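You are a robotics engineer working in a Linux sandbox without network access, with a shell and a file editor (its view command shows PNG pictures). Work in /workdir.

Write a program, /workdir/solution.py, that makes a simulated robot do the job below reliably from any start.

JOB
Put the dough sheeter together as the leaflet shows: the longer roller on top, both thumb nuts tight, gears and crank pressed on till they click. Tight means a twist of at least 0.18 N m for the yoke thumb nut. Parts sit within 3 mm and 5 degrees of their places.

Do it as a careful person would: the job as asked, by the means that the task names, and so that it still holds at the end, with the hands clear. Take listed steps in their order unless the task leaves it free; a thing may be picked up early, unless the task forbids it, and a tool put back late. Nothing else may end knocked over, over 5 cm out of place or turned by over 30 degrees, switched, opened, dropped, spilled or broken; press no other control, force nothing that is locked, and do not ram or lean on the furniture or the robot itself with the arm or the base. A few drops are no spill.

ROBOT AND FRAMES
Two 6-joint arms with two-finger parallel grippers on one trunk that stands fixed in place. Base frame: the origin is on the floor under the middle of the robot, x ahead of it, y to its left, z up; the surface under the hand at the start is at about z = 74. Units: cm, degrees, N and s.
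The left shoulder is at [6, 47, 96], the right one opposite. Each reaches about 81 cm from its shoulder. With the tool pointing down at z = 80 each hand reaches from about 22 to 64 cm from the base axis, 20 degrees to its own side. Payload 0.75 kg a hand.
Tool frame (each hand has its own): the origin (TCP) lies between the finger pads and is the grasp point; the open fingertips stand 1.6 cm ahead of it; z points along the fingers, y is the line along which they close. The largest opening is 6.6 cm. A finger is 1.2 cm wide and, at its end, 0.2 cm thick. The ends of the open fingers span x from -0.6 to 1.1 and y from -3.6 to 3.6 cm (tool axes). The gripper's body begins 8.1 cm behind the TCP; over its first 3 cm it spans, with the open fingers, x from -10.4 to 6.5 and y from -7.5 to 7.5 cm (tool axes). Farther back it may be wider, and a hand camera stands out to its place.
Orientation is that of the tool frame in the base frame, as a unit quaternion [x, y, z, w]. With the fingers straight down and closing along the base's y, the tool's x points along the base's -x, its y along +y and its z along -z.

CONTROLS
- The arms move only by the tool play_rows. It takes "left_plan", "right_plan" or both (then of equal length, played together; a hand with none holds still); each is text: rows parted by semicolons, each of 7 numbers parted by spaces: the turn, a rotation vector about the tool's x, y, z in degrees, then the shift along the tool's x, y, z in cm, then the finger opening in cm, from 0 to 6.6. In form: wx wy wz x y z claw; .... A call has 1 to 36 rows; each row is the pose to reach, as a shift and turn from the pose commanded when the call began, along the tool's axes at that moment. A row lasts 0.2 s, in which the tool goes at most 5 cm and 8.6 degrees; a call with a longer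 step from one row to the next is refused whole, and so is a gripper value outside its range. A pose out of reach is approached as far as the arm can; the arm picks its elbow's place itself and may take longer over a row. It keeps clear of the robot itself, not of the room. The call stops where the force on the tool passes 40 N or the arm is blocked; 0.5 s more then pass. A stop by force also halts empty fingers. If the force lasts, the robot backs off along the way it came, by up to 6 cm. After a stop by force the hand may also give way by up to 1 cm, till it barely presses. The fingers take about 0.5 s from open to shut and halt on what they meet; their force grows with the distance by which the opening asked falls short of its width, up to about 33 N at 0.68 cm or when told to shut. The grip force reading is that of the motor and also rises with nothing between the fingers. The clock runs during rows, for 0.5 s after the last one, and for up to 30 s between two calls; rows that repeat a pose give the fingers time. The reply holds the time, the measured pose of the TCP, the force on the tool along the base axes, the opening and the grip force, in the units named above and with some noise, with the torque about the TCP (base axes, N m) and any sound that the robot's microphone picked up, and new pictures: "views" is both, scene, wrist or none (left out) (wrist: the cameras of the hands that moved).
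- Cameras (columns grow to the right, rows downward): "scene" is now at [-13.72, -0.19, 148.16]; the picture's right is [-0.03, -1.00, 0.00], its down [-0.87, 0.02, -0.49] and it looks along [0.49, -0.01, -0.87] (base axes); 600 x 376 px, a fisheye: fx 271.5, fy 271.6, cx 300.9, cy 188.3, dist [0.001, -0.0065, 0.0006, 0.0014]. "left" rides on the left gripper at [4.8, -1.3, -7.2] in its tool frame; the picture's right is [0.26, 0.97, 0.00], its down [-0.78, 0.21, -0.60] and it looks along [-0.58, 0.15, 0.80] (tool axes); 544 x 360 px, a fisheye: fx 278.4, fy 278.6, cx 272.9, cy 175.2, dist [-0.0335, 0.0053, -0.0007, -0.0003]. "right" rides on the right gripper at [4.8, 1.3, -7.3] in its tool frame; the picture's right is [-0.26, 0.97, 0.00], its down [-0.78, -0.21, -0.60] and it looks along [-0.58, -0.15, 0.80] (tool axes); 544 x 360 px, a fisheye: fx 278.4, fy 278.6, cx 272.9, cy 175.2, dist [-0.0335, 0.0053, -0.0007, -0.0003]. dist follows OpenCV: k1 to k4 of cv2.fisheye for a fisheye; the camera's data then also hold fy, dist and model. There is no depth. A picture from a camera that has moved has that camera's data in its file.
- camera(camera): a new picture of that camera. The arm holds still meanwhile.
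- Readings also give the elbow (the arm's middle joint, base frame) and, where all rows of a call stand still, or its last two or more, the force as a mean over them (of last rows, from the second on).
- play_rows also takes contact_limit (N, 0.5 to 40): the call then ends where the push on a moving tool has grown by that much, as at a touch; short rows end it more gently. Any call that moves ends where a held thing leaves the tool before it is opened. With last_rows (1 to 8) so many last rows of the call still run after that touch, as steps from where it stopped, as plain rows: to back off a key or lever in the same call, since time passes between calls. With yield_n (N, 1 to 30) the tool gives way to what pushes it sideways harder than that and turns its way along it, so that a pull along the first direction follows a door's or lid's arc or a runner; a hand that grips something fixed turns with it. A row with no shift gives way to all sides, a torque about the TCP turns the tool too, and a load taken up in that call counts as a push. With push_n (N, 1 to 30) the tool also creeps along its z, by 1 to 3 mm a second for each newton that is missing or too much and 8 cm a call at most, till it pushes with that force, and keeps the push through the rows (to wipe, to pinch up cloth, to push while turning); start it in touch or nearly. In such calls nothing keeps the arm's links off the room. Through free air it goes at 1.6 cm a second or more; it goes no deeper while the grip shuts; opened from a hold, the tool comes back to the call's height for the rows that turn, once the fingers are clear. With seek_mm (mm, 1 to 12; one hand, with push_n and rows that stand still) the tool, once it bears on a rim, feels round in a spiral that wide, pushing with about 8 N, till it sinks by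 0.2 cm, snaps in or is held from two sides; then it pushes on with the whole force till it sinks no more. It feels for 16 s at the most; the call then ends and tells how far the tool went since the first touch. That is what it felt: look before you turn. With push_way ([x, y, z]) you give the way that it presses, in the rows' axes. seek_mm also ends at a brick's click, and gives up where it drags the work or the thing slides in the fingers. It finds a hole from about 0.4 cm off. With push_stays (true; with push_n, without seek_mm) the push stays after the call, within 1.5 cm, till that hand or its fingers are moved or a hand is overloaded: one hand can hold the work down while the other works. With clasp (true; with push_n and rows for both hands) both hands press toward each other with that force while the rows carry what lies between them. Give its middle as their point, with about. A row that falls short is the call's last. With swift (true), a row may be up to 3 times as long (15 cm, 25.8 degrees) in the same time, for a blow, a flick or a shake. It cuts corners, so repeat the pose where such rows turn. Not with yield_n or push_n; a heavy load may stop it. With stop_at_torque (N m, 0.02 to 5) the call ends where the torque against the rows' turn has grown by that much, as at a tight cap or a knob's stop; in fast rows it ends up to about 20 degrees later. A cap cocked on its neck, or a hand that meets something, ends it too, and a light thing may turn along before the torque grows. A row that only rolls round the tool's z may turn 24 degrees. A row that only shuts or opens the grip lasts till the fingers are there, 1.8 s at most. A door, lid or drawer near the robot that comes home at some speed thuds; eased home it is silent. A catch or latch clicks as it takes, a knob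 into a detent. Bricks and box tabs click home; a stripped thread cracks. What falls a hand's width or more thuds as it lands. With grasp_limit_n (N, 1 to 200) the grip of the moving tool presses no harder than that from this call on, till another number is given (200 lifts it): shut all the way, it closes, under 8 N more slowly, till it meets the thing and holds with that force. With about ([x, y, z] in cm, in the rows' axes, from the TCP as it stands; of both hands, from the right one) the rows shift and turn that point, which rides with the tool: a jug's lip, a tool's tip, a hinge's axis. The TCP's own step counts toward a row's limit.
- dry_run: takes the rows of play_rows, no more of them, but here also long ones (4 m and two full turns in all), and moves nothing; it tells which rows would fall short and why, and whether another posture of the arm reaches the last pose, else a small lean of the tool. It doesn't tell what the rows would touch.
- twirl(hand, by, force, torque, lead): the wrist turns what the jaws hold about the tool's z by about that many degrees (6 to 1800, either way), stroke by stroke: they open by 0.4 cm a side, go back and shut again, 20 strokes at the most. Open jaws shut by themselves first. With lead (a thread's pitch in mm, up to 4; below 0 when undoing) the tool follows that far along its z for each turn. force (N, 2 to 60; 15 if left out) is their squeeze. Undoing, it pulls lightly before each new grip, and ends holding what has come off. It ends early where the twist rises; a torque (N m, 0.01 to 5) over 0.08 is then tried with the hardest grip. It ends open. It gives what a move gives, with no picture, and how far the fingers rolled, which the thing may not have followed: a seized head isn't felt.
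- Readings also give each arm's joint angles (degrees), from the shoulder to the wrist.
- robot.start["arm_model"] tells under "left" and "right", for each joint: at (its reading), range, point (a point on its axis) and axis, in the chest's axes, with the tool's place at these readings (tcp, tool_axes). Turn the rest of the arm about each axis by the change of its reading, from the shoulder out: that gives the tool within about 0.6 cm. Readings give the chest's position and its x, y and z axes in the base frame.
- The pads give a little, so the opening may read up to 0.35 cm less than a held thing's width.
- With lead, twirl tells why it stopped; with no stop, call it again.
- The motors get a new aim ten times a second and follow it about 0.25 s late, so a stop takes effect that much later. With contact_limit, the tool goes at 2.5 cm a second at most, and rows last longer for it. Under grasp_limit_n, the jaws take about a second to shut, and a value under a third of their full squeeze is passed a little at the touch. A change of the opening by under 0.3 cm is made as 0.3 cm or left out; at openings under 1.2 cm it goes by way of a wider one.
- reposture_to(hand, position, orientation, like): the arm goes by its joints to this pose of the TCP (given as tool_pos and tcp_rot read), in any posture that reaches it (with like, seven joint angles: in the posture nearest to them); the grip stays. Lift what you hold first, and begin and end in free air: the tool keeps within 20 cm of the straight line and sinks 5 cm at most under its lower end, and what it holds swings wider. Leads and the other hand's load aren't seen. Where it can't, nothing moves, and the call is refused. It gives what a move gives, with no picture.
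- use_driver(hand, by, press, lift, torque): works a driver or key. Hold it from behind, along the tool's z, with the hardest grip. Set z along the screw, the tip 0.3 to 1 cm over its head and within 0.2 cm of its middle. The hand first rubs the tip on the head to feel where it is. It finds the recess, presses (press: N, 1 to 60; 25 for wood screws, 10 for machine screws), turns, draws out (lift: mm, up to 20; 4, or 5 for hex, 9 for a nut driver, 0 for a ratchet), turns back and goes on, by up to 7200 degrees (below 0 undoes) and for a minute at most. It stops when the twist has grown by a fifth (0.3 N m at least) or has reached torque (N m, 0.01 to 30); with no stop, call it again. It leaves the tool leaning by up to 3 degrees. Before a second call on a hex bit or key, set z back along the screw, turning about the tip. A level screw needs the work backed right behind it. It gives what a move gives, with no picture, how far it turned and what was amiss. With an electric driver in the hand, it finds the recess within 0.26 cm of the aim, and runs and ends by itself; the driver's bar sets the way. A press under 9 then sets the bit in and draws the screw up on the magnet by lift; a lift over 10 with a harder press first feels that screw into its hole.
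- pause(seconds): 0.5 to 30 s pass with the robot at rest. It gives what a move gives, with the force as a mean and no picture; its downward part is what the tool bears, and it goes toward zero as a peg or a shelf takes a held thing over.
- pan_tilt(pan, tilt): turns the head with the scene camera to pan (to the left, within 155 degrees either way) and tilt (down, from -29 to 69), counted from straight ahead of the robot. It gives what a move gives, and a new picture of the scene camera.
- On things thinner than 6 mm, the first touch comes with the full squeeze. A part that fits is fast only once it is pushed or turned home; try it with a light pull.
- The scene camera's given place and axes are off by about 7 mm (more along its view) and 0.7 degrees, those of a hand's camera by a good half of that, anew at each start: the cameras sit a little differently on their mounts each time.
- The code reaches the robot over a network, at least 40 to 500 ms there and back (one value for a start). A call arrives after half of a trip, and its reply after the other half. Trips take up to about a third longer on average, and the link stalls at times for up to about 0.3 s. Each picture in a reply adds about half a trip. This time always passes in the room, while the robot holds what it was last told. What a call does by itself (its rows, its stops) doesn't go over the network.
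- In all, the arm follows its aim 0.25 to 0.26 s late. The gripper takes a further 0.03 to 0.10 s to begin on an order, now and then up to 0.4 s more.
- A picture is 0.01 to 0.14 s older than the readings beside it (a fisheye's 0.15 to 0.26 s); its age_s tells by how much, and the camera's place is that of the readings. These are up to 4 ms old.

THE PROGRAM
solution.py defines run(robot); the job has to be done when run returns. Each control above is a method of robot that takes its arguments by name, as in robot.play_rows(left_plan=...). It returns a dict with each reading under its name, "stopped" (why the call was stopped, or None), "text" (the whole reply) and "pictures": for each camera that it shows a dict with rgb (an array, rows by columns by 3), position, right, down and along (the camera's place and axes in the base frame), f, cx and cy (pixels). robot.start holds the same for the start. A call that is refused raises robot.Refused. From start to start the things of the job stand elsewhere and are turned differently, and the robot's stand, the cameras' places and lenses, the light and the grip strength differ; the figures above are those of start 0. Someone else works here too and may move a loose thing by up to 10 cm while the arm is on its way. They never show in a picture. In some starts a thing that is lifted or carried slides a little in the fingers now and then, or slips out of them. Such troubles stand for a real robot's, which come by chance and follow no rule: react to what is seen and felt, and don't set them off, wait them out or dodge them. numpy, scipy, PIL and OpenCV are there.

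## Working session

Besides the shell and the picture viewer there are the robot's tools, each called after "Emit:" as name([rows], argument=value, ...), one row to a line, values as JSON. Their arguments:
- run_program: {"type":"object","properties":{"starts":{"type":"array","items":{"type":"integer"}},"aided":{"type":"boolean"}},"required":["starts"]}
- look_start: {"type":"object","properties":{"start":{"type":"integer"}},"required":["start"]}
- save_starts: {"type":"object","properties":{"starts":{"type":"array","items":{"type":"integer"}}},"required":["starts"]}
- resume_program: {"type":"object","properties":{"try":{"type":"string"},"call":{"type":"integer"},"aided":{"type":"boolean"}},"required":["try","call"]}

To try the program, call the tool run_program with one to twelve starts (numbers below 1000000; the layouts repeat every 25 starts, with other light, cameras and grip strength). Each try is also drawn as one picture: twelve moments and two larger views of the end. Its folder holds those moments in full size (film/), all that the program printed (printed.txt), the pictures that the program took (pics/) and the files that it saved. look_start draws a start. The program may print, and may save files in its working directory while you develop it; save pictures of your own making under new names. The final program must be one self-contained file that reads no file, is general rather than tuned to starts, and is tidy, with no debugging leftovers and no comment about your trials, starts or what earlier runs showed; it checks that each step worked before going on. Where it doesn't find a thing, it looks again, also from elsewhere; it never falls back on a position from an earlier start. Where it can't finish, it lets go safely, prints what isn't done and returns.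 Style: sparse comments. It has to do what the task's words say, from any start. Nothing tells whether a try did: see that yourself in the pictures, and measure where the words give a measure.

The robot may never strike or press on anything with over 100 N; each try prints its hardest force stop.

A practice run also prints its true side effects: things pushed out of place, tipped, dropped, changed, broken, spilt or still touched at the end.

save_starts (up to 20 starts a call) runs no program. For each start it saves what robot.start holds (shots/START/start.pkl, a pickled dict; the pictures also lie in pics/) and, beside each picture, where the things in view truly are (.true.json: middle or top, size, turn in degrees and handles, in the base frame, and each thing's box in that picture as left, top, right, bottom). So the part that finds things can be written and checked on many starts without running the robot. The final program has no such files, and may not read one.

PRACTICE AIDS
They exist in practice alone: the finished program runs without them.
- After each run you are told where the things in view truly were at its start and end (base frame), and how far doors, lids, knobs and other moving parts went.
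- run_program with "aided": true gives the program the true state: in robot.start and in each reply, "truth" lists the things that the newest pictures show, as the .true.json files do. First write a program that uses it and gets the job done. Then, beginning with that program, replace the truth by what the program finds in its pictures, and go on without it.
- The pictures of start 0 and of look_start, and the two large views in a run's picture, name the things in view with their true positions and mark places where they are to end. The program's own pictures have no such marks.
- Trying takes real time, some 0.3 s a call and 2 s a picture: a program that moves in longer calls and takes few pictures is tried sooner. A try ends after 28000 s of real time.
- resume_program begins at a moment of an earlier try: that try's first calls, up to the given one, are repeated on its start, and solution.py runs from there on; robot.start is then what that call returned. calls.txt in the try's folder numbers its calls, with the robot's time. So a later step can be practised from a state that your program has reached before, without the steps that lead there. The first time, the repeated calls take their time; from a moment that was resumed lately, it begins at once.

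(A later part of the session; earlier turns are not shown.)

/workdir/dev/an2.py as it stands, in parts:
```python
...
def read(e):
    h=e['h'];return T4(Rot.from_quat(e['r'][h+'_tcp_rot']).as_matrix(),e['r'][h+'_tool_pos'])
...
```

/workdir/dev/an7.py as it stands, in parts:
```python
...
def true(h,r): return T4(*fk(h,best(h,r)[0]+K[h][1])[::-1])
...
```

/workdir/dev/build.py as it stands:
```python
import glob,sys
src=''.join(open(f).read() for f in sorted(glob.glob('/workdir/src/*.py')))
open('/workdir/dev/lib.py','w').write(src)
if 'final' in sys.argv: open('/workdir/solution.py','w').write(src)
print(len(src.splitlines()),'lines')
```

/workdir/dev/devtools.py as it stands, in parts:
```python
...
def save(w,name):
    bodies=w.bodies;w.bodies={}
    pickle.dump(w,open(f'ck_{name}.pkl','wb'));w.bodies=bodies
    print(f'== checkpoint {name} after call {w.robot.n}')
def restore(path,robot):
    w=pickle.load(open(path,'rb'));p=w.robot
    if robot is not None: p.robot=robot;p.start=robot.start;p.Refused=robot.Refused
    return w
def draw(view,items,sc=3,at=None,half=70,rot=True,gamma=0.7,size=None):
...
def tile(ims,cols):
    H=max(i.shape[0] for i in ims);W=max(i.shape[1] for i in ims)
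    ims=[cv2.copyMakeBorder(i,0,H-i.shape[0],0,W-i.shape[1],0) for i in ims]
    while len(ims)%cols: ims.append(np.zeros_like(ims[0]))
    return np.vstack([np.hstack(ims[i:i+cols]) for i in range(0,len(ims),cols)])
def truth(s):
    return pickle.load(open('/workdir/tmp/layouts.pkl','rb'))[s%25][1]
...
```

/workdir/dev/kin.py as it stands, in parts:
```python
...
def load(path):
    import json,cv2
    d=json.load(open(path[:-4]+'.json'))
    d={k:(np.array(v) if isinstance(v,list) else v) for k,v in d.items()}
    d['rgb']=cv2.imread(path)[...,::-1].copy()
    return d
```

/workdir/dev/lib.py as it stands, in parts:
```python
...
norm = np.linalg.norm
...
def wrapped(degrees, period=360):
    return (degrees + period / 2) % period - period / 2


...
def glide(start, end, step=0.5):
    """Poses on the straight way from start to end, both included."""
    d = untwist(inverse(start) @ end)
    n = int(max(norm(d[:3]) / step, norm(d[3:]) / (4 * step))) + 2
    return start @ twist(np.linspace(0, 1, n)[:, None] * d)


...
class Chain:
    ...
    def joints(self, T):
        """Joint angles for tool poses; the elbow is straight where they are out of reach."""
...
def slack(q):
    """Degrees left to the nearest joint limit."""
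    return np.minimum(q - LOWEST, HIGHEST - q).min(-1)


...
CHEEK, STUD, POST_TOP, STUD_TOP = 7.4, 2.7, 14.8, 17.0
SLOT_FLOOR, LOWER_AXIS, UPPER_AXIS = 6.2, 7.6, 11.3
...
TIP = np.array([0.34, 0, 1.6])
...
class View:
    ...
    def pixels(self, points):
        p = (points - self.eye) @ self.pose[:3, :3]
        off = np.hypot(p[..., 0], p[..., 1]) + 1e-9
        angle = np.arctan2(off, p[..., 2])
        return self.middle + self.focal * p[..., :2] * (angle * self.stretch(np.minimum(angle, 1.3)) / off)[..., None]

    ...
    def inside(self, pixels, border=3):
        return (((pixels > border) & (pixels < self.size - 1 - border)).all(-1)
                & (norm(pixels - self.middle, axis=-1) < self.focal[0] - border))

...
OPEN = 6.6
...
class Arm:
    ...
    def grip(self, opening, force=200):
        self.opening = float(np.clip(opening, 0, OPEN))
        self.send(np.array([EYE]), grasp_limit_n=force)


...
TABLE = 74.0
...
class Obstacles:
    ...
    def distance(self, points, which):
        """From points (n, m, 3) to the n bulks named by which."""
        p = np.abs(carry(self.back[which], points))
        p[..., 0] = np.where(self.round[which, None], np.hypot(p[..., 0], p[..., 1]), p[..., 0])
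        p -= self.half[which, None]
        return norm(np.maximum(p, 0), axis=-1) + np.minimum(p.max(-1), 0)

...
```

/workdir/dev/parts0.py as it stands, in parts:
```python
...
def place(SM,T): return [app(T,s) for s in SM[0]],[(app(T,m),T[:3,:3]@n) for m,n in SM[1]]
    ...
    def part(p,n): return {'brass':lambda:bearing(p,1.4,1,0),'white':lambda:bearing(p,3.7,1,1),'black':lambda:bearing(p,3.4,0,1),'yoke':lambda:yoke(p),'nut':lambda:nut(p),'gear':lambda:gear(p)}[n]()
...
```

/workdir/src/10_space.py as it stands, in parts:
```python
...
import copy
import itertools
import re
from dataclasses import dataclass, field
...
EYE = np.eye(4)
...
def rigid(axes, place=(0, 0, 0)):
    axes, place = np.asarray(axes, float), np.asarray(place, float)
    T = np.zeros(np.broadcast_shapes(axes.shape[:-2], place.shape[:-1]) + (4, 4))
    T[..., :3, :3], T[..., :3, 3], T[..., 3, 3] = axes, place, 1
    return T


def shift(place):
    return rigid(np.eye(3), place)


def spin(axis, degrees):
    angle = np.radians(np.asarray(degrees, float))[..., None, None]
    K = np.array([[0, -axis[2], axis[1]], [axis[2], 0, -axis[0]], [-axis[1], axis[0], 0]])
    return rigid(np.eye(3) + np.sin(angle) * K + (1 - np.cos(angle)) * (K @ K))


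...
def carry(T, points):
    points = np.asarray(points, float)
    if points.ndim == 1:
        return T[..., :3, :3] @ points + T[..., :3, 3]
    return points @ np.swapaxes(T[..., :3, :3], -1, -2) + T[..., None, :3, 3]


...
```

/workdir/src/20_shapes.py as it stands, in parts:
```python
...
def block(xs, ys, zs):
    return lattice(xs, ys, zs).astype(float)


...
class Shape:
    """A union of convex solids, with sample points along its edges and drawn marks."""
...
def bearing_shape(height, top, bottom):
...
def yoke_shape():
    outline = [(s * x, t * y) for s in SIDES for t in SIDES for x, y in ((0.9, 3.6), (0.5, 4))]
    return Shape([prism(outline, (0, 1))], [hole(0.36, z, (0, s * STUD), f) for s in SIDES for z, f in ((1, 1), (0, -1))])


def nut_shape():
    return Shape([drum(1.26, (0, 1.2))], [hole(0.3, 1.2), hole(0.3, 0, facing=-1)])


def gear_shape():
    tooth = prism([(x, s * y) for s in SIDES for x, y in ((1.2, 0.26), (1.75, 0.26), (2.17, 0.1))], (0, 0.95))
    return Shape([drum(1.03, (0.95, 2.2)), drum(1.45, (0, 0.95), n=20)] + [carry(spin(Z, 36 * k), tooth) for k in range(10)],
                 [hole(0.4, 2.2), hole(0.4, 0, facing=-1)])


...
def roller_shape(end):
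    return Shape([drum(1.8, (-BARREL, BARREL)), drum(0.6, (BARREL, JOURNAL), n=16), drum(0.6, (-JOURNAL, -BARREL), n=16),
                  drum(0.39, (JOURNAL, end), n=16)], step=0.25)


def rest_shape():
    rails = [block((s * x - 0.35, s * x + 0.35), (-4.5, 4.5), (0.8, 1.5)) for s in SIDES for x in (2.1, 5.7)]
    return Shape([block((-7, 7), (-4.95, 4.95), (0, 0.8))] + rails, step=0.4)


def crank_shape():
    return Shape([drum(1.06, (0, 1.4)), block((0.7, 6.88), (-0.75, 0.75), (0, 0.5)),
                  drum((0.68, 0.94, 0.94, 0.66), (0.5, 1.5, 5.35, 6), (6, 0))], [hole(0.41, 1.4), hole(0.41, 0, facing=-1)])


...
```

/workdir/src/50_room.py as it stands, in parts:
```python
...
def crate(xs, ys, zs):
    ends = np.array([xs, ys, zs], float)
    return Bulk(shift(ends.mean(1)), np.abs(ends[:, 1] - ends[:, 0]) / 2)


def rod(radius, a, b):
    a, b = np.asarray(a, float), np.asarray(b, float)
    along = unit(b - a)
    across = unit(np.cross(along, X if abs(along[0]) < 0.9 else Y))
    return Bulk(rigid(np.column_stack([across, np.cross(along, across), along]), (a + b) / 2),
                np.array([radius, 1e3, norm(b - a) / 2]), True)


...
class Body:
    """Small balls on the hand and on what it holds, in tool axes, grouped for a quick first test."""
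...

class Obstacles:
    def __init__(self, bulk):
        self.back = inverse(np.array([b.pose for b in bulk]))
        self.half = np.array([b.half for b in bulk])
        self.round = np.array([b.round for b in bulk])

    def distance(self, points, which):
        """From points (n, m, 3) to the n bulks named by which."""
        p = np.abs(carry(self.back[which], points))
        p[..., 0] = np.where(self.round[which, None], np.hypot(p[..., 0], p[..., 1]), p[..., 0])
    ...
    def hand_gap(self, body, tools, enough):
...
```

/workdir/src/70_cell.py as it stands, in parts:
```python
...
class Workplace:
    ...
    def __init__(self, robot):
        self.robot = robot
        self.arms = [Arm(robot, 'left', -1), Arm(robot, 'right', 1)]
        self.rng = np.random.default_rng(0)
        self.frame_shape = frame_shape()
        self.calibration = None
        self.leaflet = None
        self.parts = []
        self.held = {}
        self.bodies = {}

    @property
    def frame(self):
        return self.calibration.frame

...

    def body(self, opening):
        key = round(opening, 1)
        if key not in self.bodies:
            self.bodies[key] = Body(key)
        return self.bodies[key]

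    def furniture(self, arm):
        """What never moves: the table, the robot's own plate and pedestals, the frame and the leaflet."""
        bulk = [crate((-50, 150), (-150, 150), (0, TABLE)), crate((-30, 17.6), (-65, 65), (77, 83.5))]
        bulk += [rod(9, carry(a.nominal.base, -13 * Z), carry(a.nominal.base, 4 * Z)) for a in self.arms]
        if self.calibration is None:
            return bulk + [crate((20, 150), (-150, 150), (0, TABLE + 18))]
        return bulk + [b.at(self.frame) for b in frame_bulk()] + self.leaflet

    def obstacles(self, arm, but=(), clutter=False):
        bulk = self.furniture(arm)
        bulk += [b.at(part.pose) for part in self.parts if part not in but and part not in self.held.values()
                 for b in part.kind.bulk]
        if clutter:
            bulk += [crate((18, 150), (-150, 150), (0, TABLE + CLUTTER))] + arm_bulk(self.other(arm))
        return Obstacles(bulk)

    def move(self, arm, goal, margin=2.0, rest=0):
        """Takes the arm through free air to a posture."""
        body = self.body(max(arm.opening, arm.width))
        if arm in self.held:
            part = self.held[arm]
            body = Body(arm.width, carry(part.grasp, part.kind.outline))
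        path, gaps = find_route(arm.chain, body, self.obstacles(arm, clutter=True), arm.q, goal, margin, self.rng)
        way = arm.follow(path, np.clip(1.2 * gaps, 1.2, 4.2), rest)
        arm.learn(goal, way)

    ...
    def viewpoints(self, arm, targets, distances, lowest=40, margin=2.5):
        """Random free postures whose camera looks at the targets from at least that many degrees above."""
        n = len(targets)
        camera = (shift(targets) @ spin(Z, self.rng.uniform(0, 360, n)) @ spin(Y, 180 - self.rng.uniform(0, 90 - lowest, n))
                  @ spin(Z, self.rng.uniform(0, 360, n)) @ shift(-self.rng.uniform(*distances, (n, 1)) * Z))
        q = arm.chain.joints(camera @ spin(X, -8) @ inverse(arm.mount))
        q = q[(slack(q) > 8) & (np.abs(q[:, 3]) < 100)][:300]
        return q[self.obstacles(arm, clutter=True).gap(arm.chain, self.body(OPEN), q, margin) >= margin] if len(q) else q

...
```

```bash
cd /workdir && cat > src/60_kinds.py <<'E'


# ---------------------------------------------------------------- the parts

def grip_poses(point, closing, toward, tilts, slant=0.0):
    """Tool poses with the fingertips at a point, leaning about the line that they close along."""
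    upright = rigid(np.column_stack([np.cross(closing, toward), closing, toward]), point)
    tilts = np.asarray(tilts, float)
    back = shift(-slant * np.abs(np.sin(np.radians(tilts)))[:, None] * toward)
    return back @ upright @ spin(Y, tilts) @ shift(-TIP)


def turns_about(axis, step):
    return spin(axis, np.arange(0, 360, step))


def products(a, b):
    return (a[:, None] @ b[None]).reshape(-1, 4, 4)


def flips(height):
    return np.array([EYE, shift(height * Z) @ spin(X, 180)])


class Kind:
    """What parts of one kind have in common.

    turns are the moves that leave a part the same to the fingers, rests the ways it can lie on the table.
    Each set of grips has a width and a cost; grips that would foul the part are dropped.
    """

    def __init__(self, name, colour, shape, bulk, turns, rests, grips=(), weight=0.03):
        self.name, self.colour, self.shape, self.bulk, self.turns, self.weight = name, colour, shape, bulk, turns, weight
        self.outline = shape.points[::max(1, len(shape.points) // 400)]
        corners = np.vstack(shape.solids)
        self.rests = [shift(-np.r_[carry(T, shape.centre)[:2], carry(T, corners)[:, 2].min()]) @ T for T in rests]
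        self.grips, self.widths, self.costs = np.zeros((0, 4, 4)), np.zeros(0), np.zeros(0)
        for tools, width, cost in grips:
            free = Obstacles(bulk).hand_gap(hand_body(width + 0.5), tools, 0.1) > 0.05
            self.grips = np.concatenate([self.grips, tools[free]])
            self.widths = np.r_[self.widths, np.full(free.sum(), width)]
            self.costs = np.r_[self.costs, np.broadcast_to(cost, len(tools))[free]]


TILTS = np.arange(-60, 61, 7.5)
LEANING = (TILTS / 30) ** 2
HALF_TURNS = turns_about(Z, 180)


def bearing_kind(name, colour, height, top, bottom, level):
    middle = height / 2 * Z
    grips = [(grip_poses(level * Z, X, -Z, TILTS, 0.5), 2.3, LEANING)]
    for closing, across, width in ((X, Y, 2.3), (Y, X, 3.6)):
        tools = grip_poses(middle, closing, -Z, np.arange(-180, 180, 15)) @ shift(min(0.7, height / 5) * Z)
        grips.append((tools, width, 4))
    bulk = [crate((-1.15, 1.15), (-1.2, 1.2), (0, height))] + [crate((s * 0.87, s * 1.15), (-1.8, 1.8), (0, height)) for s in SIDES]
    same = top == bottom
    return Kind(name, colour, bearing_shape(height, top, bottom), bulk,
                products(HALF_TURNS, flips(height)) if same else HALF_TURNS,
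                [EYE, spin(Y, 90), spin(X, 90)] + [spin(X, 180)] * (not same), grips)


def roller_kind(name, end):
    grips = [(grip_poses([-0.6, 0, along], side * Y, -X, TILTS[2:-2]), 3.6, LEANING[2:-2] + abs(along - 0.1) ** 2)
             for side in SIDES for along in (-1.4, 0.1, 1.6)]
    bulk = [rod(1.8, -BARREL * Z, BARREL * Z), rod(0.6, -JOURNAL * Z, end * Z)]
    return Kind(name, 'steel', roller_shape(end), bulk, turns_about(Z, 10), [spin(X, 90)], grips, weight=0.3)


def gear_kind(name, colour):
    grips = [(grip_poses(1.2 * Z, X, -Z, TILTS, 0.5), 2.06, LEANING / 2),
             (grip_poses(1.7 * Z, X, -Z, [-100, -90, -75, 75, 90, 100]) @ shift(0.4 * Z), 2.06, 4),
             (grip_poses(0.45 * Z, X, -Z, np.arange(-180, 180, 15)) @ shift(0.25 * Z), 4.3, 8)]
    leaning = spin(X, 180 - np.degrees(np.arctan2(1.25, 1.1)))
    return Kind(name, colour, gear_shape(), [rod(2.17, (0, 0, 0), 0.95 * Z), rod(1.03, 0.95 * Z, 2.2 * Z)],
                turns_about(Z, 12), [EYE, spin(X, 180), leaning, spin(X, 90)], grips)


def make_kinds():
    yoke_grips = [(grip_poses(0.22 * Z, X, -Z, TILTS, 0.4), 1.8, LEANING),
                  (grip_poses(0.5 * Z, Z, -X, TILTS[4:-4]) @ shift(0.5 * Z), 1.0, 4),
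                  (grip_poses(0.5 * Z, Z, -X, TILTS[4:-4]) @ shift(0.5 * Z) @ spin(Z, 180), 1.0, 4)]
    nut_grips = [(grip_poses(0.25 * Z, X, -Z, TILTS, 0.4), 2.5, LEANING),
                 (grip_poses(0.6 * Z, Z, -X, [0]) @ shift(0.4 * Z), 1.2, 4)]
    round_hub = np.arange(-120, 121, 7.5)
    crank_grips = [(grip_poses(1.05 * Z, s * X, -Z, round_hub) @ shift(0.45 * Z), 2.1, (round_hub / 60) ** 2) for s in SIDES]
    crank_grips += [(grip_poses([6, 0, 2], s * X, -Z, round_hub) @ shift(0.45 * Z), 1.88, 8) for s in SIDES]
    crank_grips += [(grip_poses([3, 0, 0.25], s * Y, -Z, TILTS) @ shift(0.05 * Z), 1.5, 8) for s in SIDES]
    crank_bulk = [rod(1.06, (0, 0, 0), 1.4 * Z), crate((0, 6.9), (-0.75, 0.75), (0, 0.5)), rod(0.95, (6, 0, 0.5), (6, 0, 6))]
    kinds = [
        bearing_kind('bottom bearing', 'brass', 1.4, 1, 0, 0.25),
        bearing_kind('middle bearing', 'white', 3.7, 1, 1, 2.15),
        bearing_kind('top bearing', 'black', 3.4, 0, 1, 2.15),
        roller_kind('lower roller', 10.75), roller_kind('upper roller', 12.25),
        Kind('yoke', 'green', yoke_shape(), [crate((-0.9, 0.9), (-4, 4), (0, 1))], products(HALF_TURNS, flips(1)),
             [EYE, spin(Y, 90)], yoke_grips),
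        Kind('thumb nut', 'brass', nut_shape(), [rod(1.26, (0, 0, 0), 1.2 * Z)], products(turns_about(Z, 15), flips(1.2)),
             [EYE, spin(X, 90)], nut_grips),
        gear_kind('white gear', 'white'), gear_kind('red gear', 'red'),
        Kind('crank', 'wood', crank_shape(), crank_bulk, EYE[None],
             [spin(X, 90) @ spin(Z, -1), spin(X, -90) @ spin(Z, 1), EYE], crank_grips, weight=0.07),
        Kind('roller rest', 'wood', rest_shape(), [crate((-7, 7), (-5, 5), (0, 1.5))], HALF_TURNS, [EYE])]
    return {kind.name: kind for kind in kinds}


@dataclass(eq=False)
class Part:
    kind: Kind
    pose: np.ndarray
    grasp: np.ndarray = None
    seat: 'Seat' = None

    @property
    def centre(self):
        return carry(self.pose, self.kind.shape.centre)


@dataclass(eq=False)
class Seat:
    """Where a part belongs, in the frame's axes. It goes in along way and is guided for the last depth cm."""
    name: str
    kind: Kind
    pose: np.ndarray
    way: np.ndarray
    depth: float
    shorts: tuple = (0,)
    turns: np.ndarray = None

    def short_by(self, distance):
        return shift(-np.asarray(distance, float)[..., None] * self.way) @ self.pose


def make_seats(kinds):
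    """In the leaflet's order."""
    def pair(name, x, z, depth, shorts=(0,)):
        return [Seat(f'{word} {name}', kinds[name], shift([x, s * CHEEK, z]) @ spin(Z, 90), -Z, depth, shorts)
                for word, s in (('left', 1), ('right', -1))]

    def axial(name, y, z, way, depth, **more):
        return [Seat(name, kinds[name], shift([0, y, z]) @ spin(X, 90), way, depth, **more)]

    drops = tuple(np.arange(0, 3.6, 0.35))
    return (pair('bottom bearing', 0, SLOT_FLOOR, POST_TOP - SLOT_FLOOR, drops)
            + axial('lower roller', 0, LOWER_AXIS, -Z, POST_TOP - LOWER_AXIS + 1.8)
            + pair('middle bearing', 0, LOWER_AXIS, POST_TOP - LOWER_AXIS, drops[:5])
            + axial('upper roller', 0, UPPER_AXIS, -Z, POST_TOP - UPPER_AXIS + 1.8)
            + pair('top bearing', 0, UPPER_AXIS, POST_TOP - UPPER_AXIS, drops[:5])
            + pair('yoke', 0, POST_TOP, STUD_TOP - POST_TOP)
            + pair('thumb nut', -STUD, POST_TOP + 1, STUD_TOP - POST_TOP - 1)
            + axial('white gear', -JOURNAL, LOWER_AXIS, Y, 2.0) + axial('red gear', -JOURNAL, UPPER_AXIS, Y, 3.5)
            + axial('crank', -JOURNAL - 2.2, UPPER_AXIS, Y, 1.3, turns=turns_about(Z, 15)))
E
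python - <<'E'
s=open('/workdir/src/50_room.py').read()
s=s.replace('''class Obstacles:
''','''@functools.lru_cache(maxsize=None)
def hand_body(opening):
    return Body(opening)


class Obstacles:
''',1)
open('/workdir/src/50_room.py','w').write(s)
s=open('/workdir/src/10_space.py').read()
s=s.replace("import itertools\n","import functools\nimport itertools\n")
open('/workdir/src/10_space.py','w').write(s)
s=open('/workdir/src/70_cell.py').read()
s=s.replace('''    def body(self, opening):
        key = round(opening, 1)
        if key not in self.bodies:
            self.bodies[key] = Body(key)
        return self.bodies[key]

''','').replace("        self.bodies = {}\n","").replace("self.body(max(arm.opening, arm.width))","hand_body(round(max(arm.opening, arm.width), 1))").replace("self.body(OPEN)","hand_body(OPEN)")
open('/workdir/src/70_cell.py','w').write(s)
s=open('/workdir/dev/devtools.py').read()
s=s.replace("    bodies=w.bodies;w.bodies={}\n","").replace(";w.bodies=bodies","")
open('/workdir/dev/devtools.py','w').write(s)
E
python dev/build.py; cd dev; python - <<'E'
from devtools import *
t=time.time();K=make_kinds();print(time.time()-t)
for k in K.values(): print(k.name,len(k.shape.points),len(k.grips),len(k.turns),np.unique(k.widths,return_counts=True))
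for s in range(25):
    for t in truth(s):
        if t['name'] not in [x['name'] for x in truth(0)]: print(s,t)
import glob,json
seen={}
for s in range(25):
    for f in glob.glob(f'/workdir/shots/{s}/pics/*.true.json'):
        d=json.load(open(f))
        for t in (d if isinstance(d,list) else d['things']): seen[t['name']]=seen.get(t['name'],0)+1
print(seen)
E
```

```text
1226 lines
0.7363970279693604
bottom bearing 371 65 2 (array([2.3, 3.6]), array([41, 24]))
middle bearing 646 65 4 (array([2.3, 3.6]), array([41, 24]))
top bearing 491 65 2 (array([2.3, 3.6]), array([41, 24]))
lower roller 1840 78 36 (array([3.6]), array([78]))
upper roller 1936 77 36 (array([3.6]), array([77]))
yoke 292 35 4 (array([1. , 1.8]), array([18, 17]))
thumb nut 272 18 48 (array([1.2, 2.5]), array([ 1, 17]))
white gear 694 42 30 (array([2.06, 4.3 ]), array([18, 24]))
red gear 694 42 30 (array([2.06, 4.3 ]), array([18, 24]))
crank 1140 98 1 (array([1.5 , 1.88, 2.1 ]), array([34, 62,  2]))
roller rest 664 0 2 (array([], dtype=float64), array([], dtype=int64))
21 {'name': 'dough sheeter leaflet', 'centre': [77.3, -14.3, 87.3], 'size': [42.0, 19.3, 26.5], 'yaw': -102.0, 'tilt': 0, 'foot_top_z': [74.0, 100.5], 'box': [275, 168, 519, 376]}
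24 {'name': 'dough sheeter leaflet', 'centre': [74.3, 2.2, 87.3], 'size': [42.0, 19.3, 26.5], 'yaw': -99.0, 'tilt': 0, 'foot_top_z': [74.0, 100.5], 'box': [244, 197, 507, 388]}
{'brass bottom bearing': 144, 'white middle bearing': 147, 'black top bearing': 147, 'lower sheeter roller': 75, 'upper sheeter roller': 75, 'green sheeter yoke': 138, 'yoke thumb nut': 150, 'white sheeter gear': 75, 'red sheeter gear': 75, 'sheeter crank': 72, 'roller rest': 51, 'dough sheeter leaflet': 6}
```

```bash
cd /workdir && python - <<'E'
s=open('/workdir/src/60_kinds.py').read()
a=s.index("    round_hub = ");b=s.index("    crank_bulk")
s=s[:a]+'''    steep = np.arange(0, 91, 7.5)
    crank_grips = [(grip_poses([0, 0.3 * t, level], s * X, -Z, -s * t * steep, 0.5), 2.1, 8 * (level - 0.65) + (steep / 60) ** 2)
                   for s in SIDES for t in SIDES for level in (0.65, 0.85)]
    crank_grips += [(grip_poses([6, 0, 2], s * X, -Z, np.arange(-105, 106, 15)) @ shift(0.45 * Z), 1.88, 8) for s in SIDES]
    crank_grips += [(grip_poses([3, 0, 0.25], s * Y, -Z, TILTS[::2], 0.4), 1.5, 8) for s in SIDES]
'''+s[b:]
open('/workdir/src/60_kinds.py','w').write(s)
E
cat > src/72_plan.py <<'E'


# ---------------------------------------------------------------- choosing arm and grip

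HOVER = 5.5
SPARE = 1.2
RELAY_COST = 12


def posture_cost(q):
    room = slack(q)
    return np.where(room > 3, (np.maximum(0, 15 - room) / 6) ** 2 + (np.maximum(0, 60 - q[..., 2]) / 15) ** 2, np.inf)


@dataclass(eq=False)
class Site:
    """Poses of a part that serve alike, each with a cost and with the shift that takes the part clear."""
    poses: np.ndarray
    costs: np.ndarray
    outs: np.ndarray
    seat: Seat = None

    def clear_poses(self, tools, i):
        lifted = shift(self.outs[i]) @ tools
        return [lifted] if self.seat else [lifted, tools @ shift(-HOVER * Z)]


def table_site(kind, pose):
    n = len(kind.turns)
    return Site(pose @ kind.turns, np.zeros(n), np.tile(HOVER * Z, (n, 1)))


def seat_site(seat, frame, turns=None):
    turns = next(t for t in (turns, seat.turns, seat.kind.turns) if t is not None)
    shorts = np.repeat(seat.shorts, len(turns))
    outs = -(seat.depth + 3 - shorts)[:, None] * (frame[:3, :3] @ seat.way)
    return Site(frame @ products(seat.short_by(seat.shorts), turns), 1.5 * shorts, outs, seat)


class Planner:
    """Chooses how to take one part to its seat: straight, or by laying it down and gripping it anew."""

    def __init__(self, place, part):
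        self.place, self.part, self.kind = place, part, part.kind
        self.obstacles = {arm: place.obstacles(arm, but=[part]) for arm in place.arms}
        balls = hand_body(3.0).balls.reshape(-1, 4)
        self.hull = balls[ConvexHull(balls[:, :3]).vertices]

    def reach_costs(self, arm, site, grips):
        """For each pose of the site and each grip, by the joints and the table alone."""
        tools = site.poses[:, None] @ grips
        costs = np.full(tools.shape[:2], np.inf)
        above = (tools[..., 2, :3] @ self.hull[:, :3].T - self.hull[:, 3]).min(-1) + tools[..., 2, 3] > TABLE
        tools, i = tools[above], np.nonzero(above)[0]
        q = arm.chain.joints(tools)
        cost = posture_cost(q)
        for clear in site.clear_poses(tools, i):
            there = arm.chain.joints(clear)
            cost = np.where(np.abs(there - q).max(-1) < 50, np.maximum(cost, posture_cost(there)), np.inf)
        costs[above] = cost + site.costs[i]
        return costs

    def stance(self, arm, site, grip, width):
        """The best pose of the site that leaves room for the hand, and its cost."""
        costs = self.reach_costs(arm, site, grip[None])[:, 0]
        body = hand_body(round(width + (0.5 if site.seat else SPARE), 1))
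        best = np.inf, None
        for i in np.argsort(costs):
            if costs[i] >= best[0]:
                break
            tool = site.poses[i] @ grip
            if self.obstacles[arm].hand_gap(body, tool[None], 0.2)[0] > 0.1:
                tools = np.concatenate([glide(tool, clear, 1.0) for clear in site.clear_poses(tool, i)])
                gap = self.obstacles[arm].gap(arm.chain, body, arm.chain.joints(tools), 0.2).min()
                if gap > 0.1:
                    roomy = self.place.obstacles(arm, but=[self.part], table=False, clutter=False) if not site.seat else None
                    near = roomy.hand_gap(body, tools, 1.0).min() if roomy else 1.0
                    best = min(best, (costs[i] + 6 * (1 - near) ** 2, site.poses[i]), key=lambda pair: pair[0])
        return best

    def relay_sites(self, count):
        rng, kind = self.place.rng, self.kind
        spots = np.c_[rng.uniform([24, -50], [62, 50], (20 * count, 2)), np.full(20 * count, TABLE)]
        others = self.place.obstacles(self.place.arms[0], but=[self.part], table=False)
        free = others.distance(spots[None] + 2 * Z, np.arange(len(others.half))).min(0) > kind.shape.radius + 4
        spots = spots[free & self.place.seen_clear(spots)][:count]
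        rests = [kind.rests[k] for k in np.maximum(0, rng.integers(-2, len(kind.rests), len(spots)))]
        return [table_site(kind, shift(spot) @ spin(Z, rng.uniform(0, 360)) @ rest) for spot, rest in zip(spots, rests)]

    def search(self, sites, fees):
        """The cheapest chain of grips from the first site to the last: cost, arm, grip, pose taken, next site."""
        kind = self.kind
        holds = list(itertools.product(self.place.arms, range(len(kind.grips))))
        costs = np.array([np.concatenate([self.reach_costs(arm, site, kind.grips).min(0) for arm in self.place.arms])
                          for site in sites])
        grip_costs = np.tile(kind.costs, 2)
        stances = {}
        for _ in range(600):
            ahead = np.r_[np.full(len(sites) - 1, np.inf), 0]
            for _ in range(3):
                onward = costs + (ahead + fees)[:, None]
                totals = costs + grip_costs + onward[1:].min(0)
                ahead[:-1] = totals[:-1].min(1)
            if not np.isfinite(ahead[0]):
                break
            chain, at = [], 0
            while at != len(sites) - 1 and len(chain) < 6:
                hold = totals[at].argmin()
                chain += [(at, hold), (1 + onward[1:, hold].argmin(), hold)]
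                at = chain[-1][0]
            unchecked = [link for link in chain[::-1] if link not in stances]
            if not unchecked:
                arm, k = holds[chain[0][1]]
                return ahead[0], arm, k, stances[chain[0]], sites[chain[1][0]]
            for at, hold in unchecked:
                arm, k = holds[hold]
                costs[at, hold], stances[at, hold] = self.stance(arm, sites[at], kind.grips[k], kind.widths[k])
                if stances[at, hold] is None:
                    break
        return np.inf, None, None, None, None

    def first_step(self, seat):
        start, goal = table_site(self.kind, self.part.pose), seat_site(seat, self.place.frame)
        best = self.search([start, goal], np.zeros(2))
        if best[0] > RELAY_COST:
            relays = self.relay_sites(120)
            fees = [0] + [RELAY_COST + 0.03 * norm(site.poses[0][:3, 3] - goal.poses[0][:3, 3]) for site in relays] + [0]
            best = min(best, self.search([start, *relays, goal], np.array(fees)), key=lambda found: found[0])
        return best
E
python - <<'E'
s=open('/workdir/src/70_cell.py').read()
s=s.replace('''    def obstacles(self, arm, but=(), clutter=False):
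        bulk = self.furniture(arm)
''','''    def seen_clear(self, spots):
        return np.ones(len(spots), bool)

    def obstacles(self, arm, but=(), clutter=False, table=True):
        bulk = self.furniture(arm)[not table:]
''')
open('/workdir/src/70_cell.py','w').write(s)
E
cat >> dev/devtools.py <<'E'
NAMES={'brass bottom bearing':'bottom bearing','white middle bearing':'middle bearing','black top bearing':'top bearing','lower sheeter roller':'lower roller','upper sheeter roller':'upper roller','green sheeter yoke':'yoke','yoke thumb nut':'thumb nut','white sheeter gear':'white gear','red sheeter gear':'red gear','sheeter crank':'crank','roller rest':'roller rest'}
def true_parts(things,K):
    out=[];rest=[t for t in things if t['name']=='roller rest']
    for t in things:
        if t['name'] not in NAMES: continue
        k=K[NAMES[t['name']]];c=np.array(t['centre']);B=shift([*c[:2],74])@spin(Z,t['yaw'])
        if 'roller' in k.name and 'rest' not in k.name:
            T=shift(c)@spin(Z,wrapped(t['yaw'],180))@spin(X,90)@shift(-k.shape.centre)
        elif k.name=='roller rest': T=B@spin(Z,90)
        elif k.name=='white gear': T=B@spin(Z,18)
        else: T=B@k.rests[0]
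        out.append(Part(k,T))
    if not rest:
        r=[p for p in out if p.kind.name.endswith('roller')]
        if len(r)==2: out.append(Part(K['roller rest'],shift([*(r[0].pose[:2,3]+r[1].pose[:2,3])/2,74])@rigid(r[0].pose[:3,:3])@spin(X,-90)))
    return out
E
cat > dev/p1.py <<'E'
from devtools import *
K=make_kinds();seats=make_seats(K)
LY=pickle.load(open('/workdir/tmp/layouts.pkl','rb'))
w=restore('/workdir/runs/011_start0/ck_cal.pkl',None)
for s in eval(sys.argv[1]):
    F=LY[s][0];w.calibration.frame=F;w.parts=true_parts(LY[s][1],K);w.leaflet=[crate((31,50),(-32,32),(0,27)).at(F)]
    line=[];t=time.time()
    for seat in seats:
        c=[p for p in w.parts if p.kind is seat.kind and p.seat is None]
        if not c:
            w.parts.append(Part(seat.kind,F@seat.pose,seat=seat));line.append('--');continue
        p=max(c,key=lambda p:p.centre[1]) if 'left' in seat.name else c[0]
        t1=time.time()
        cost,arm,k,pose,site=Planner(w,p).first_step(seat)
        line.append('NONE' if arm is None else f"{arm.hand[0]}{'' if site.seat else '*'}{cost:.0f}"+(f'({time.time()-t1:.0f}s)' if time.time()-t1>3 else ''))
        p.pose=F@seat.pose;p.seat=seat
    print(s,F[:2,3].round(),' '.join(line),round(time.time()-t),flush=True)
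E
python dev/build.py; cd dev; (timeout 550 python p1.py 'range(0,25,2)' > ../tmp/o1.txt 2>&1 &) ; timeout 550 python p1.py 'range(1,25,2)' >../tmp/o2.txt 2>&1; sleep 5; cat ../tmp/o1.txt ../tmp/o2.txt
```

```text
1359 lines
Traceback (most recent call last):
  File "/workdir/dev/p1.py", line 14, in <module>
    cost,arm,k,pose,site=Planner(w,p).first_step(seat)
                         ~~~~~~~~~~~~~~~~~~~~~~~^^^^^^
  File "/workdir/dev/lib.py", line 1354, in first_step
    best = self.search([start, goal], np.zeros(2))
  File "/workdir/dev/lib.py", line 1347, in search
    costs[at, hold], stances[at, hold] = self.stance(arm, sites[at], kind.grips[k], kind.widths[k])
                                         ~~~~~~~~~~~^^^^^^^^^^^^^^^^^^^^^^^^^^^^^^^^^^^^^^^^^^^^^^^
  File "/workdir/dev/lib.py", line 1307, in stance
    near = roomy.hand_gap(body, tools, 1.0).min() if roomy else 1.0
           ~~~~~~~~~~~~~~^^^^^^^^^^^^^^^^^^
  File "/workdir/dev/lib.py", line 797, in hand_gap
    rough = self.distance(centres, near).reshape(len(near), len(T), -1) - body.radii
            ~~~~~~~~~~~~~~~~~~~~~~~~~~~~~~~~~~~~^^^^^^^^^^^^^^^^^^^^^^^
ValueError: cannot reshape array of size 0 into shape (0,14,newaxis)
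1 [57. -4.] l3 r2 l7 l3 r1 NONE l3 l*20 r*16 -- r2 r1 r0 r0 r10 2
Traceback (most recent call last):
  File "/workdir/dev/p1.py", line 14, in <module>
    cost,arm,k,pose,site=Planner(w,p).first_step(seat)
                         ~~~~~~~~~~~~~~~~~~~~~~~^^^^^^
  File "/workdir/dev/lib.py", line 1354, in first_step
    best = self.search([start, goal], np.zeros(2))
  File "/workdir/dev/lib.py", line 1347, in search
    costs[at, hold], stances[at, hold] = self.stance(arm, sites[at], kind.grips[k], kind.widths[k])
                                         ~~~~~~~~~~~^^^^^^^^^^^^^^^^^^^^^^^^^^^^^^^^^^^^^^^^^^^^^^^
  File "/workdir/dev/lib.py", line 1307, in stance
    near = roomy.hand_gap(body, tools, 1.0).min() if roomy else 1.0
           ~~~~~~~~~~~~~~^^^^^^^^^^^^^^^^^^
  File "/workdir/dev/lib.py", line 797, in hand_gap
    rough = self.distance(centres, near).reshape(len(near), len(T), -1) - body.radii
            ~~~~~~~~~~~~~~~~~~~~~~~~~~~~~~~~~~~~^^^^^^^^^^^^^^^^^^^^^^^
ValueError: cannot reshape array of size 0 into shape (0,14,newaxis)
```

```bash
cd /workdir && sed -i 's/rough = self.distance(centres, near).reshape(len(near), len(T), -1) - body.radii/rough = self.distance(centres, near).reshape(len(near), len(T), len(body.radii)) - body.radii/' src/50_room.py && python dev/build.py; cd dev; (timeout 550 python p1.py 'range(0,25,2)' > ../tmp/o1.txt 2>&1 &) ; timeout 550 python p1.py 'range(1,25,2)' >../tmp/o2.txt 2>&1; sleep 15; cat ../tmp/o1.txt ../tmp/o2.txt
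```

```text
1359 lines
0 [41. -4.] l4 l*23 l2 NONE r1 l2 l0 NONE r2 r0 r1 r1 r0 r0 NONE 2
2 [39. -2.] l6 r3 l2 l0 l*21 l2 l0 r0 r5 r2 r1 r0 r0 r0 r1 2
4 [51. -5.] l2 r2 l5 l2 l*13 NONE l2 -- r4 r0 r2 r0 r0 r2 r4 2
6 [40. 12.] l2 l3 l2 l*18 l1 l2 l1 l0 r*13 r2 l3 r1 r0 r0 r1 2
8 [45.  1.] l2 r4 l2 l0 l9 l9 l0 NONE r*13 -- NONE r0 r0 r0 r1 2
10 [45.  6.] l2 l3 l2 l0 l2 l2 l0 l*19 r*13 r2 r3 r1 r0 r0 r0 1
12 [40. -4.] l4 r2 l2 l0 l*20 l2 l0 r1 r2 r0 r1 r1 r0 r0 r1 1
14 [45.  4.] l5 r2 l2 l0 l3 l2 l5 l3 NONE -- r7 r1 r0 r1 r0 1
16 [45.  5.] l2 l7 l2 l*19 l3 l2 l0 r4 r*18 -- r6 r0 r0 r0 r0 1
18 [ 50. -10.] l*15 r2 NONE l*14 r5 l10 l5 l*21 r2 r0 r1 r3 r0 r0 -- 2
20 [40.  0.] l2 NONE l2 l3 r2 l2 l0 l4 r*20 r0 r1 r0 r0 r0 r2 1
22 [39. -0.] l2 -- l2 l0 r0 l2 l0 r10 r6 r0 r1 r0 r0 r0 r1 1
24 [39.  9.] l3 l6 l2 l0 l1 l2 l0 l0 NONE r1 r3 r0 r0 r0 r0 1
1 [57. -4.] l3 r2 l7 l3 r1 NONE l3 l*20 r*16 -- r2 r1 r0 r0 r10 2
3 [52.  1.] NONE r6 l2 l1 r1 l2 l1 l*14 l2 r2 r3 r1 r0 r0 r0 1
5 [ 46. -11.] l4 r4 l8 l4 r0 l5 l4 r0 r4 r0 r0 r0 r0 r0 NONE 1
7 [39. 18.] l3 -- l2 l0 l0 l2 l0 l1 NONE l4 l0 l0 r0 r0 r3 1
9 [40. -1.] l2 r2 l2 l0 l*13 l2 l0 l*13 r6 r0 r1 r0 r0 r0 r1 1
11 [34.  6.] l*20 l*21 l2 l0 r1 l2 l*17 l1 NONE r0 r2 r0 r0 r0 r0 2
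13 [50.  1.] l5 r5 l2 l*17 NONE l2 l1 l*14 r*16 r1 l2 r0 r0 r0 r5 2
15 [38.  1.] l3 r2 l2 l1 l3 l2 l0 l3 r*18 r0 r1 r0 r0 r0 NONE 1
17 [ 39. -11.] r8 r9 l6 r0 NONE l5 l2 r3 NONE r0 r0 r0 r0 r0 r4 2
19 [ 40. -11.] l2 NONE l6 l13 r*17 l5 l2 r0 r0 r0 r0 r0 r3 r0 r3 3
21 [ 40. -19.] r4 r5 NONE r0 -- NONE l*15 r0 r0 r0 r0 r0 r0 r0 r1 2
23 [ 46. -15.] r3 r3 NONE l*13 l*13 l12 l*13 NONE r4 r0 r0 r0 r0 r0 r1 2
```

```bash
cd /workdir/dev && cat > p2.py <<'E'
from devtools import *
K=make_kinds();seats=make_seats(K)
LY=pickle.load(open('/workdir/tmp/layouts.pkl','rb'))
w=restore('/workdir/runs/011_start0/ck_cal.pkl',None)
for s in eval(sys.argv[1]):
    F=LY[s][0];w.calibration.frame=F;w.parts=true_parts(LY[s][1],K);w.leaflet=[crate((31,50),(-32,32),(0,27)).at(F)]
    for seat in seats:
        c=[p for p in w.parts if p.kind is seat.kind and p.seat is None]
        if not c:
            w.parts.append(Part(seat.kind,F@seat.pose,seat=seat));continue
        p=max(c,key=lambda p:p.centre[1]) if 'left' in seat.name else c[0]
        pl=Planner(w,p);cost,arm,k,pose,site=pl.first_step(seat)
        if arm is None:
            a,b=table_site(p.kind,p.pose),seat_site(seat,F)
            n=lambda site:[(int(np.isfinite(pl.reach_costs(arm,site,p.kind.grips).min(0)).sum()),sum(pl.stance(arm,site,g,wd)[1] is not None for g,wd in zip(p.kind.grips,p.kind.widths))) for arm in w.arms]
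            print(s,seat.name,p.centre[:2].round(),'rel',(p.centre-F[:3,3])[:2].round(),'pick',n(a),'seat',n(b),'near',sorted((round(norm(o.centre-p.centre),1),o.kind.name) for o in w.parts if o is not p)[0],flush=True)
        p.pose=F@seat.pose;p.seat=seat
E
(timeout 550 python p2.py 'range(0,25,2)' > ../tmp/o1.txt 2>&1 &) ; timeout 550 python p2.py 'range(1,25,2)' >../tmp/o2.txt 2>&1; sleep 5; cat ../tmp/o1.txt ../tmp/o2.txt
```

```text
0 left middle bearing [52.  3.] rel [12.  7.] pick [(21, 0), (8, 0)] seat [(65, 37), (52, 26)] near (np.float64(10.5), 'top bearing')
0 right top bearing [61.  8.] rel [21. 12.] pick [(0, 0), (0, 0)] seat [(8, 0), (47, 30)] near (np.float64(16.8), 'crank')
0 crank [58. -9.] rel [17. -4.] pick [(0, 0), (0, 0)] seat [(0, 0), (146, 145)] near (np.float64(18.5), 'bottom bearing')
4 upper roller [64. 25.] rel [13. 30.] pick [(65, 0), (0, 0)] seat [(37, 14), (56, 30)] near (np.float64(4.6), 'roller rest')
8 right top bearing [47. 13.] rel [ 2. 12.] pick [(15, 0), (0, 0)] seat [(16, 8), (46, 31)] near (np.float64(7.2), 'bottom bearing')
8 left thumb nut [ 67. -10.] rel [ 22. -10.] pick [(0, 0), (0, 0)] seat [(18, 17), (11, 10)] near (np.float64(22.9), 'bottom bearing')
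14 left yoke [ 67. -28.] rel [ 22. -33.] pick [(0, 0), (0, 0)] seat [(35, 17), (14, 0)] near (np.float64(13.8), 'thumb nut')
18 lower roller [54. 19.] rel [ 4. 29.] pick [(70, 53), (0, 0)] seat [(23, 0), (64, 32)] near (np.float64(4.4), 'roller rest')
20 right bottom bearing [59.  4.] rel [19.  4.] pick [(3, 0), (0, 0)] seat [(21, 12), (43, 27)] near (np.float64(13.2), 'middle bearing')
24 left yoke [55.  8.] rel [16. -2.] pick [(10, 0), (0, 0)] seat [(35, 17), (10, 0)] near (np.float64(17.7), 'lower roller')
1 upper roller [63. 26.] rel [ 7. 31.] pick [(70, 0), (0, 0)] seat [(32, 7), (48, 22)] near (np.float64(4.6), 'roller rest')
3 left bottom bearing [60.  9.] rel [8. 7.] pick [(6, 0), (0, 0)] seat [(37, 25), (0, 0)] near (np.float64(23.3), 'upper roller')
5 crank [ 61. -18.] rel [15. -6.] pick [(0, 0), (5, 0)] seat [(0, 0), (146, 146)] near (np.float64(15.8), 'bottom bearing')
7 left yoke [45.  0.] rel [  6. -18.] pick [(8, 0), (10, 10)] seat [(35, 17), (0, 0)] near (np.float64(8.2), 'thumb nut')
11 left yoke [24.  4.] rel [-11.  -2.] pick [(13, 0), (6, 0)] seat [(35, 17), (14, 0)] near (np.float64(12.9), 'lower roller')
13 right middle bearing [60. 12.] rel [10. 11.] pick [(20, 0), (0, 0)] seat [(10, 0), (58, 36)] near (np.float64(11.9), 'bottom bearing')
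15 crank [ 65. -25.] rel [ 27. -26.] pick [(0, 0), (0, 0)] seat [(0, 0), (146, 145)] near (np.float64(31.9), 'white gear')
17 right middle bearing [54.  1.] rel [15. 12.] pick [(18, 0), (8, 0)] seat [(4, 0), (63, 39)] near (np.float64(16.2), 'bottom bearing')
17 left yoke [ 23. -13.] rel [-16.  -2.] pick [(10, 0), (8, 0)] seat [(30, 12), (35, 17)] near (np.float64(17.7), 'lower roller')
19 right bottom bearing [56.  5.] rel [17. 16.] pick [(9, 5), (0, 0)] seat [(4, 0), (41, 28)] near (np.float64(10.2), 'middle bearing')
21 lower roller [43. 11.] rel [ 2. 30.] pick [(62, 56), (31, 0)] seat [(6, 0), (78, 32)] near (np.float64(4.3), 'roller rest')
21 upper roller [50. 12.] rel [10. 31.] pick [(58, 48), (0, 0)] seat [(12, 0), (77, 43)] near (np.float64(4.6), 'roller rest')
23 lower roller [52. 14.] rel [ 7. 30.] pick [(59, 46), (0, 0)] seat [(10, 0), (78, 32)] near (np.float64(4.4), 'roller rest')
23 right top bearing [64. -1.] rel [18. 14.] pick [(0, 0), (0, 0)] seat [(0, 0), (45, 30)] near (np.float64(18.6), 'roller rest')
```

```bash
cd /workdir/dev && python - <<'E'
from devtools import *
st=pickle.load(open('/workdir/shots/0/start.pkl','rb'))
m=st['arm_model']['left']
print({k:(v if k!='joints' else [j['range'] for j in v]) for k,v in m.items()} if isinstance(m,dict) else m)
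K=make_kinds();seats=make_seats(K)
LY=pickle.load(open('/workdir/tmp/layouts.pkl','rb'))
w=restore('/workdir/runs/011_start0/ck_cal.pkl',None)
s=4
F=LY[s][0];w.calibration.frame=F;w.parts=[p for p in true_parts(LY[s][1],K) if p.kind.name!='lower roller'];w.leaflet=[crate((31,50),(-32,32),(0,27)).at(F)]
for p in w.parts: print(p.kind.name,p.centre)
p=[p for p in w.parts if p.kind.name=='upper roller'][0]
pl=Planner(w,p);site=table_site(p.kind,p.pose);arm=w.arms[0]
c=pl.reach_costs(arm,site,p.kind.grips);i,k=np.unravel_index(c.argmin(),c.shape);T=site.poses[i]@p.kind.grips[k];print(T,c.min())
ob=pl.obstacles[arm];pts=carry(T,hand_body(4.8).balls.reshape(-1,4)[:,:3]);d=ob.distance(pts[None],np.arange(len(ob.half))).min(1);print(d)
E
```

```text
{'at': [61.58, 24.09, 0.0, 54.91, 0.07, 102.02, 61.29], 'range': [[-175.0, 175.0], [-104.0, 70.0], [0.0, 0.0], [2.0, 178.0], [-175.0, 175.0], [-105.0, 126.0], [-175.0, 175.0]], 'point': [[6.0, 47.0, -4.8], [6.0, 47.0, 0.0], [6.0, 47.0, 0.0], [14.41, 31.45, 24.96], [23.76, 14.18, 28.78], [28.43, 5.55, 30.68], [28.33, 5.71, 20.21]], 'axis': [[0.0, 0.0, -1.0], [0.8795, 0.4759, 0.0], [0.0, 0.0, 0.0], [0.8795, 0.4759, 0.0], [-0.4671, 0.8633, -0.1909], [0.8796, 0.4757, -0.0012], [0.0095, -0.015, 0.9998]], 'slides': [False, False, False, False, False, False, False], 'tcp': [28.25, 5.85, 10.71], 'tool_axes': [[-1.0, 0.0044, 0.0087], [0.0046, 0.9999, 0.015], [-0.0087, 0.015, -0.9999]]}
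bottom bearing [35.7  2.2 74.7]
bottom bearing [41.9 22.2 74.7]
middle bearing [34.3  10.   75.85]
middle bearing [46.6  42.9  75.85]
top bearing [34.6 19.8 75.7]
upper roller [64.1 25.  76.6]
yoke [ 46.3 -32.9  74.5]
yoke [ 57.3 -46.8  74.5]
thumb nut [ 38.8 -48.1  74.6]
thumb nut [ 40.1 -39.   74.6]
white gear [ 54.4 -21.8  75.1]
red gear [ 62.6 -13.8  75.1]
crank [ 75.5  -40.3   75.01]
roller rest [61.92 28.59 74.75]
[[-0.36 -0.72  0.6  65.28]
 [-0.87  0.48  0.06 27.65]
 [-0.33 -0.5  -0.8  77.47]
 [ 0.    0.    0.    1.  ]] 0.0
[ 0.62 33.97 40.7  76.74 16.95 22.4  18.58 17.84 17.51 19.48 21.07 18.86 32.25 32.07 33.18 34.37 33.05 13.68 27.83 27.4  28.78 12.9  12.59 14.15 24.27 26.27 24.27 12.49 13.56 12.1  19.42 20.34 18.98
 51.68 65.94 70.8  61.79 41.28 42.19 33.14 34.01 59.22 60.21 65.3  -0.75]
```

```bash
cd /workdir/dev && cat > v4.py <<'E'
from devtools import *
head,views=pickle.load(open('/workdir/runs/011_start0/views.pkl','rb'))
shots=pickle.load(open('/workdir/runs/013_start0/shots.pkl','rb'))
allv=[v for h in views for r,v in views[h]]+[v for n,v in shots]
P=np.array([17.4,0,81.])
sel=[v for v in allv if v.inside(v.pixels(P[None]),40)[0] or v.inside(v.pixels((P+[0,20,0])[None]),60)[0]]
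print(len(sel))
sh=Shape([block((-30,17.4),(-60,60),(78,83.3))],step=1)
cv2.imwrite('/workdir/tmp/a.png',tile([draw(v,[(sh,EYE)],sc=1.2,gamma=.5) for v in sel[:6]],3))
E
python v4.py
```

```text
12
```

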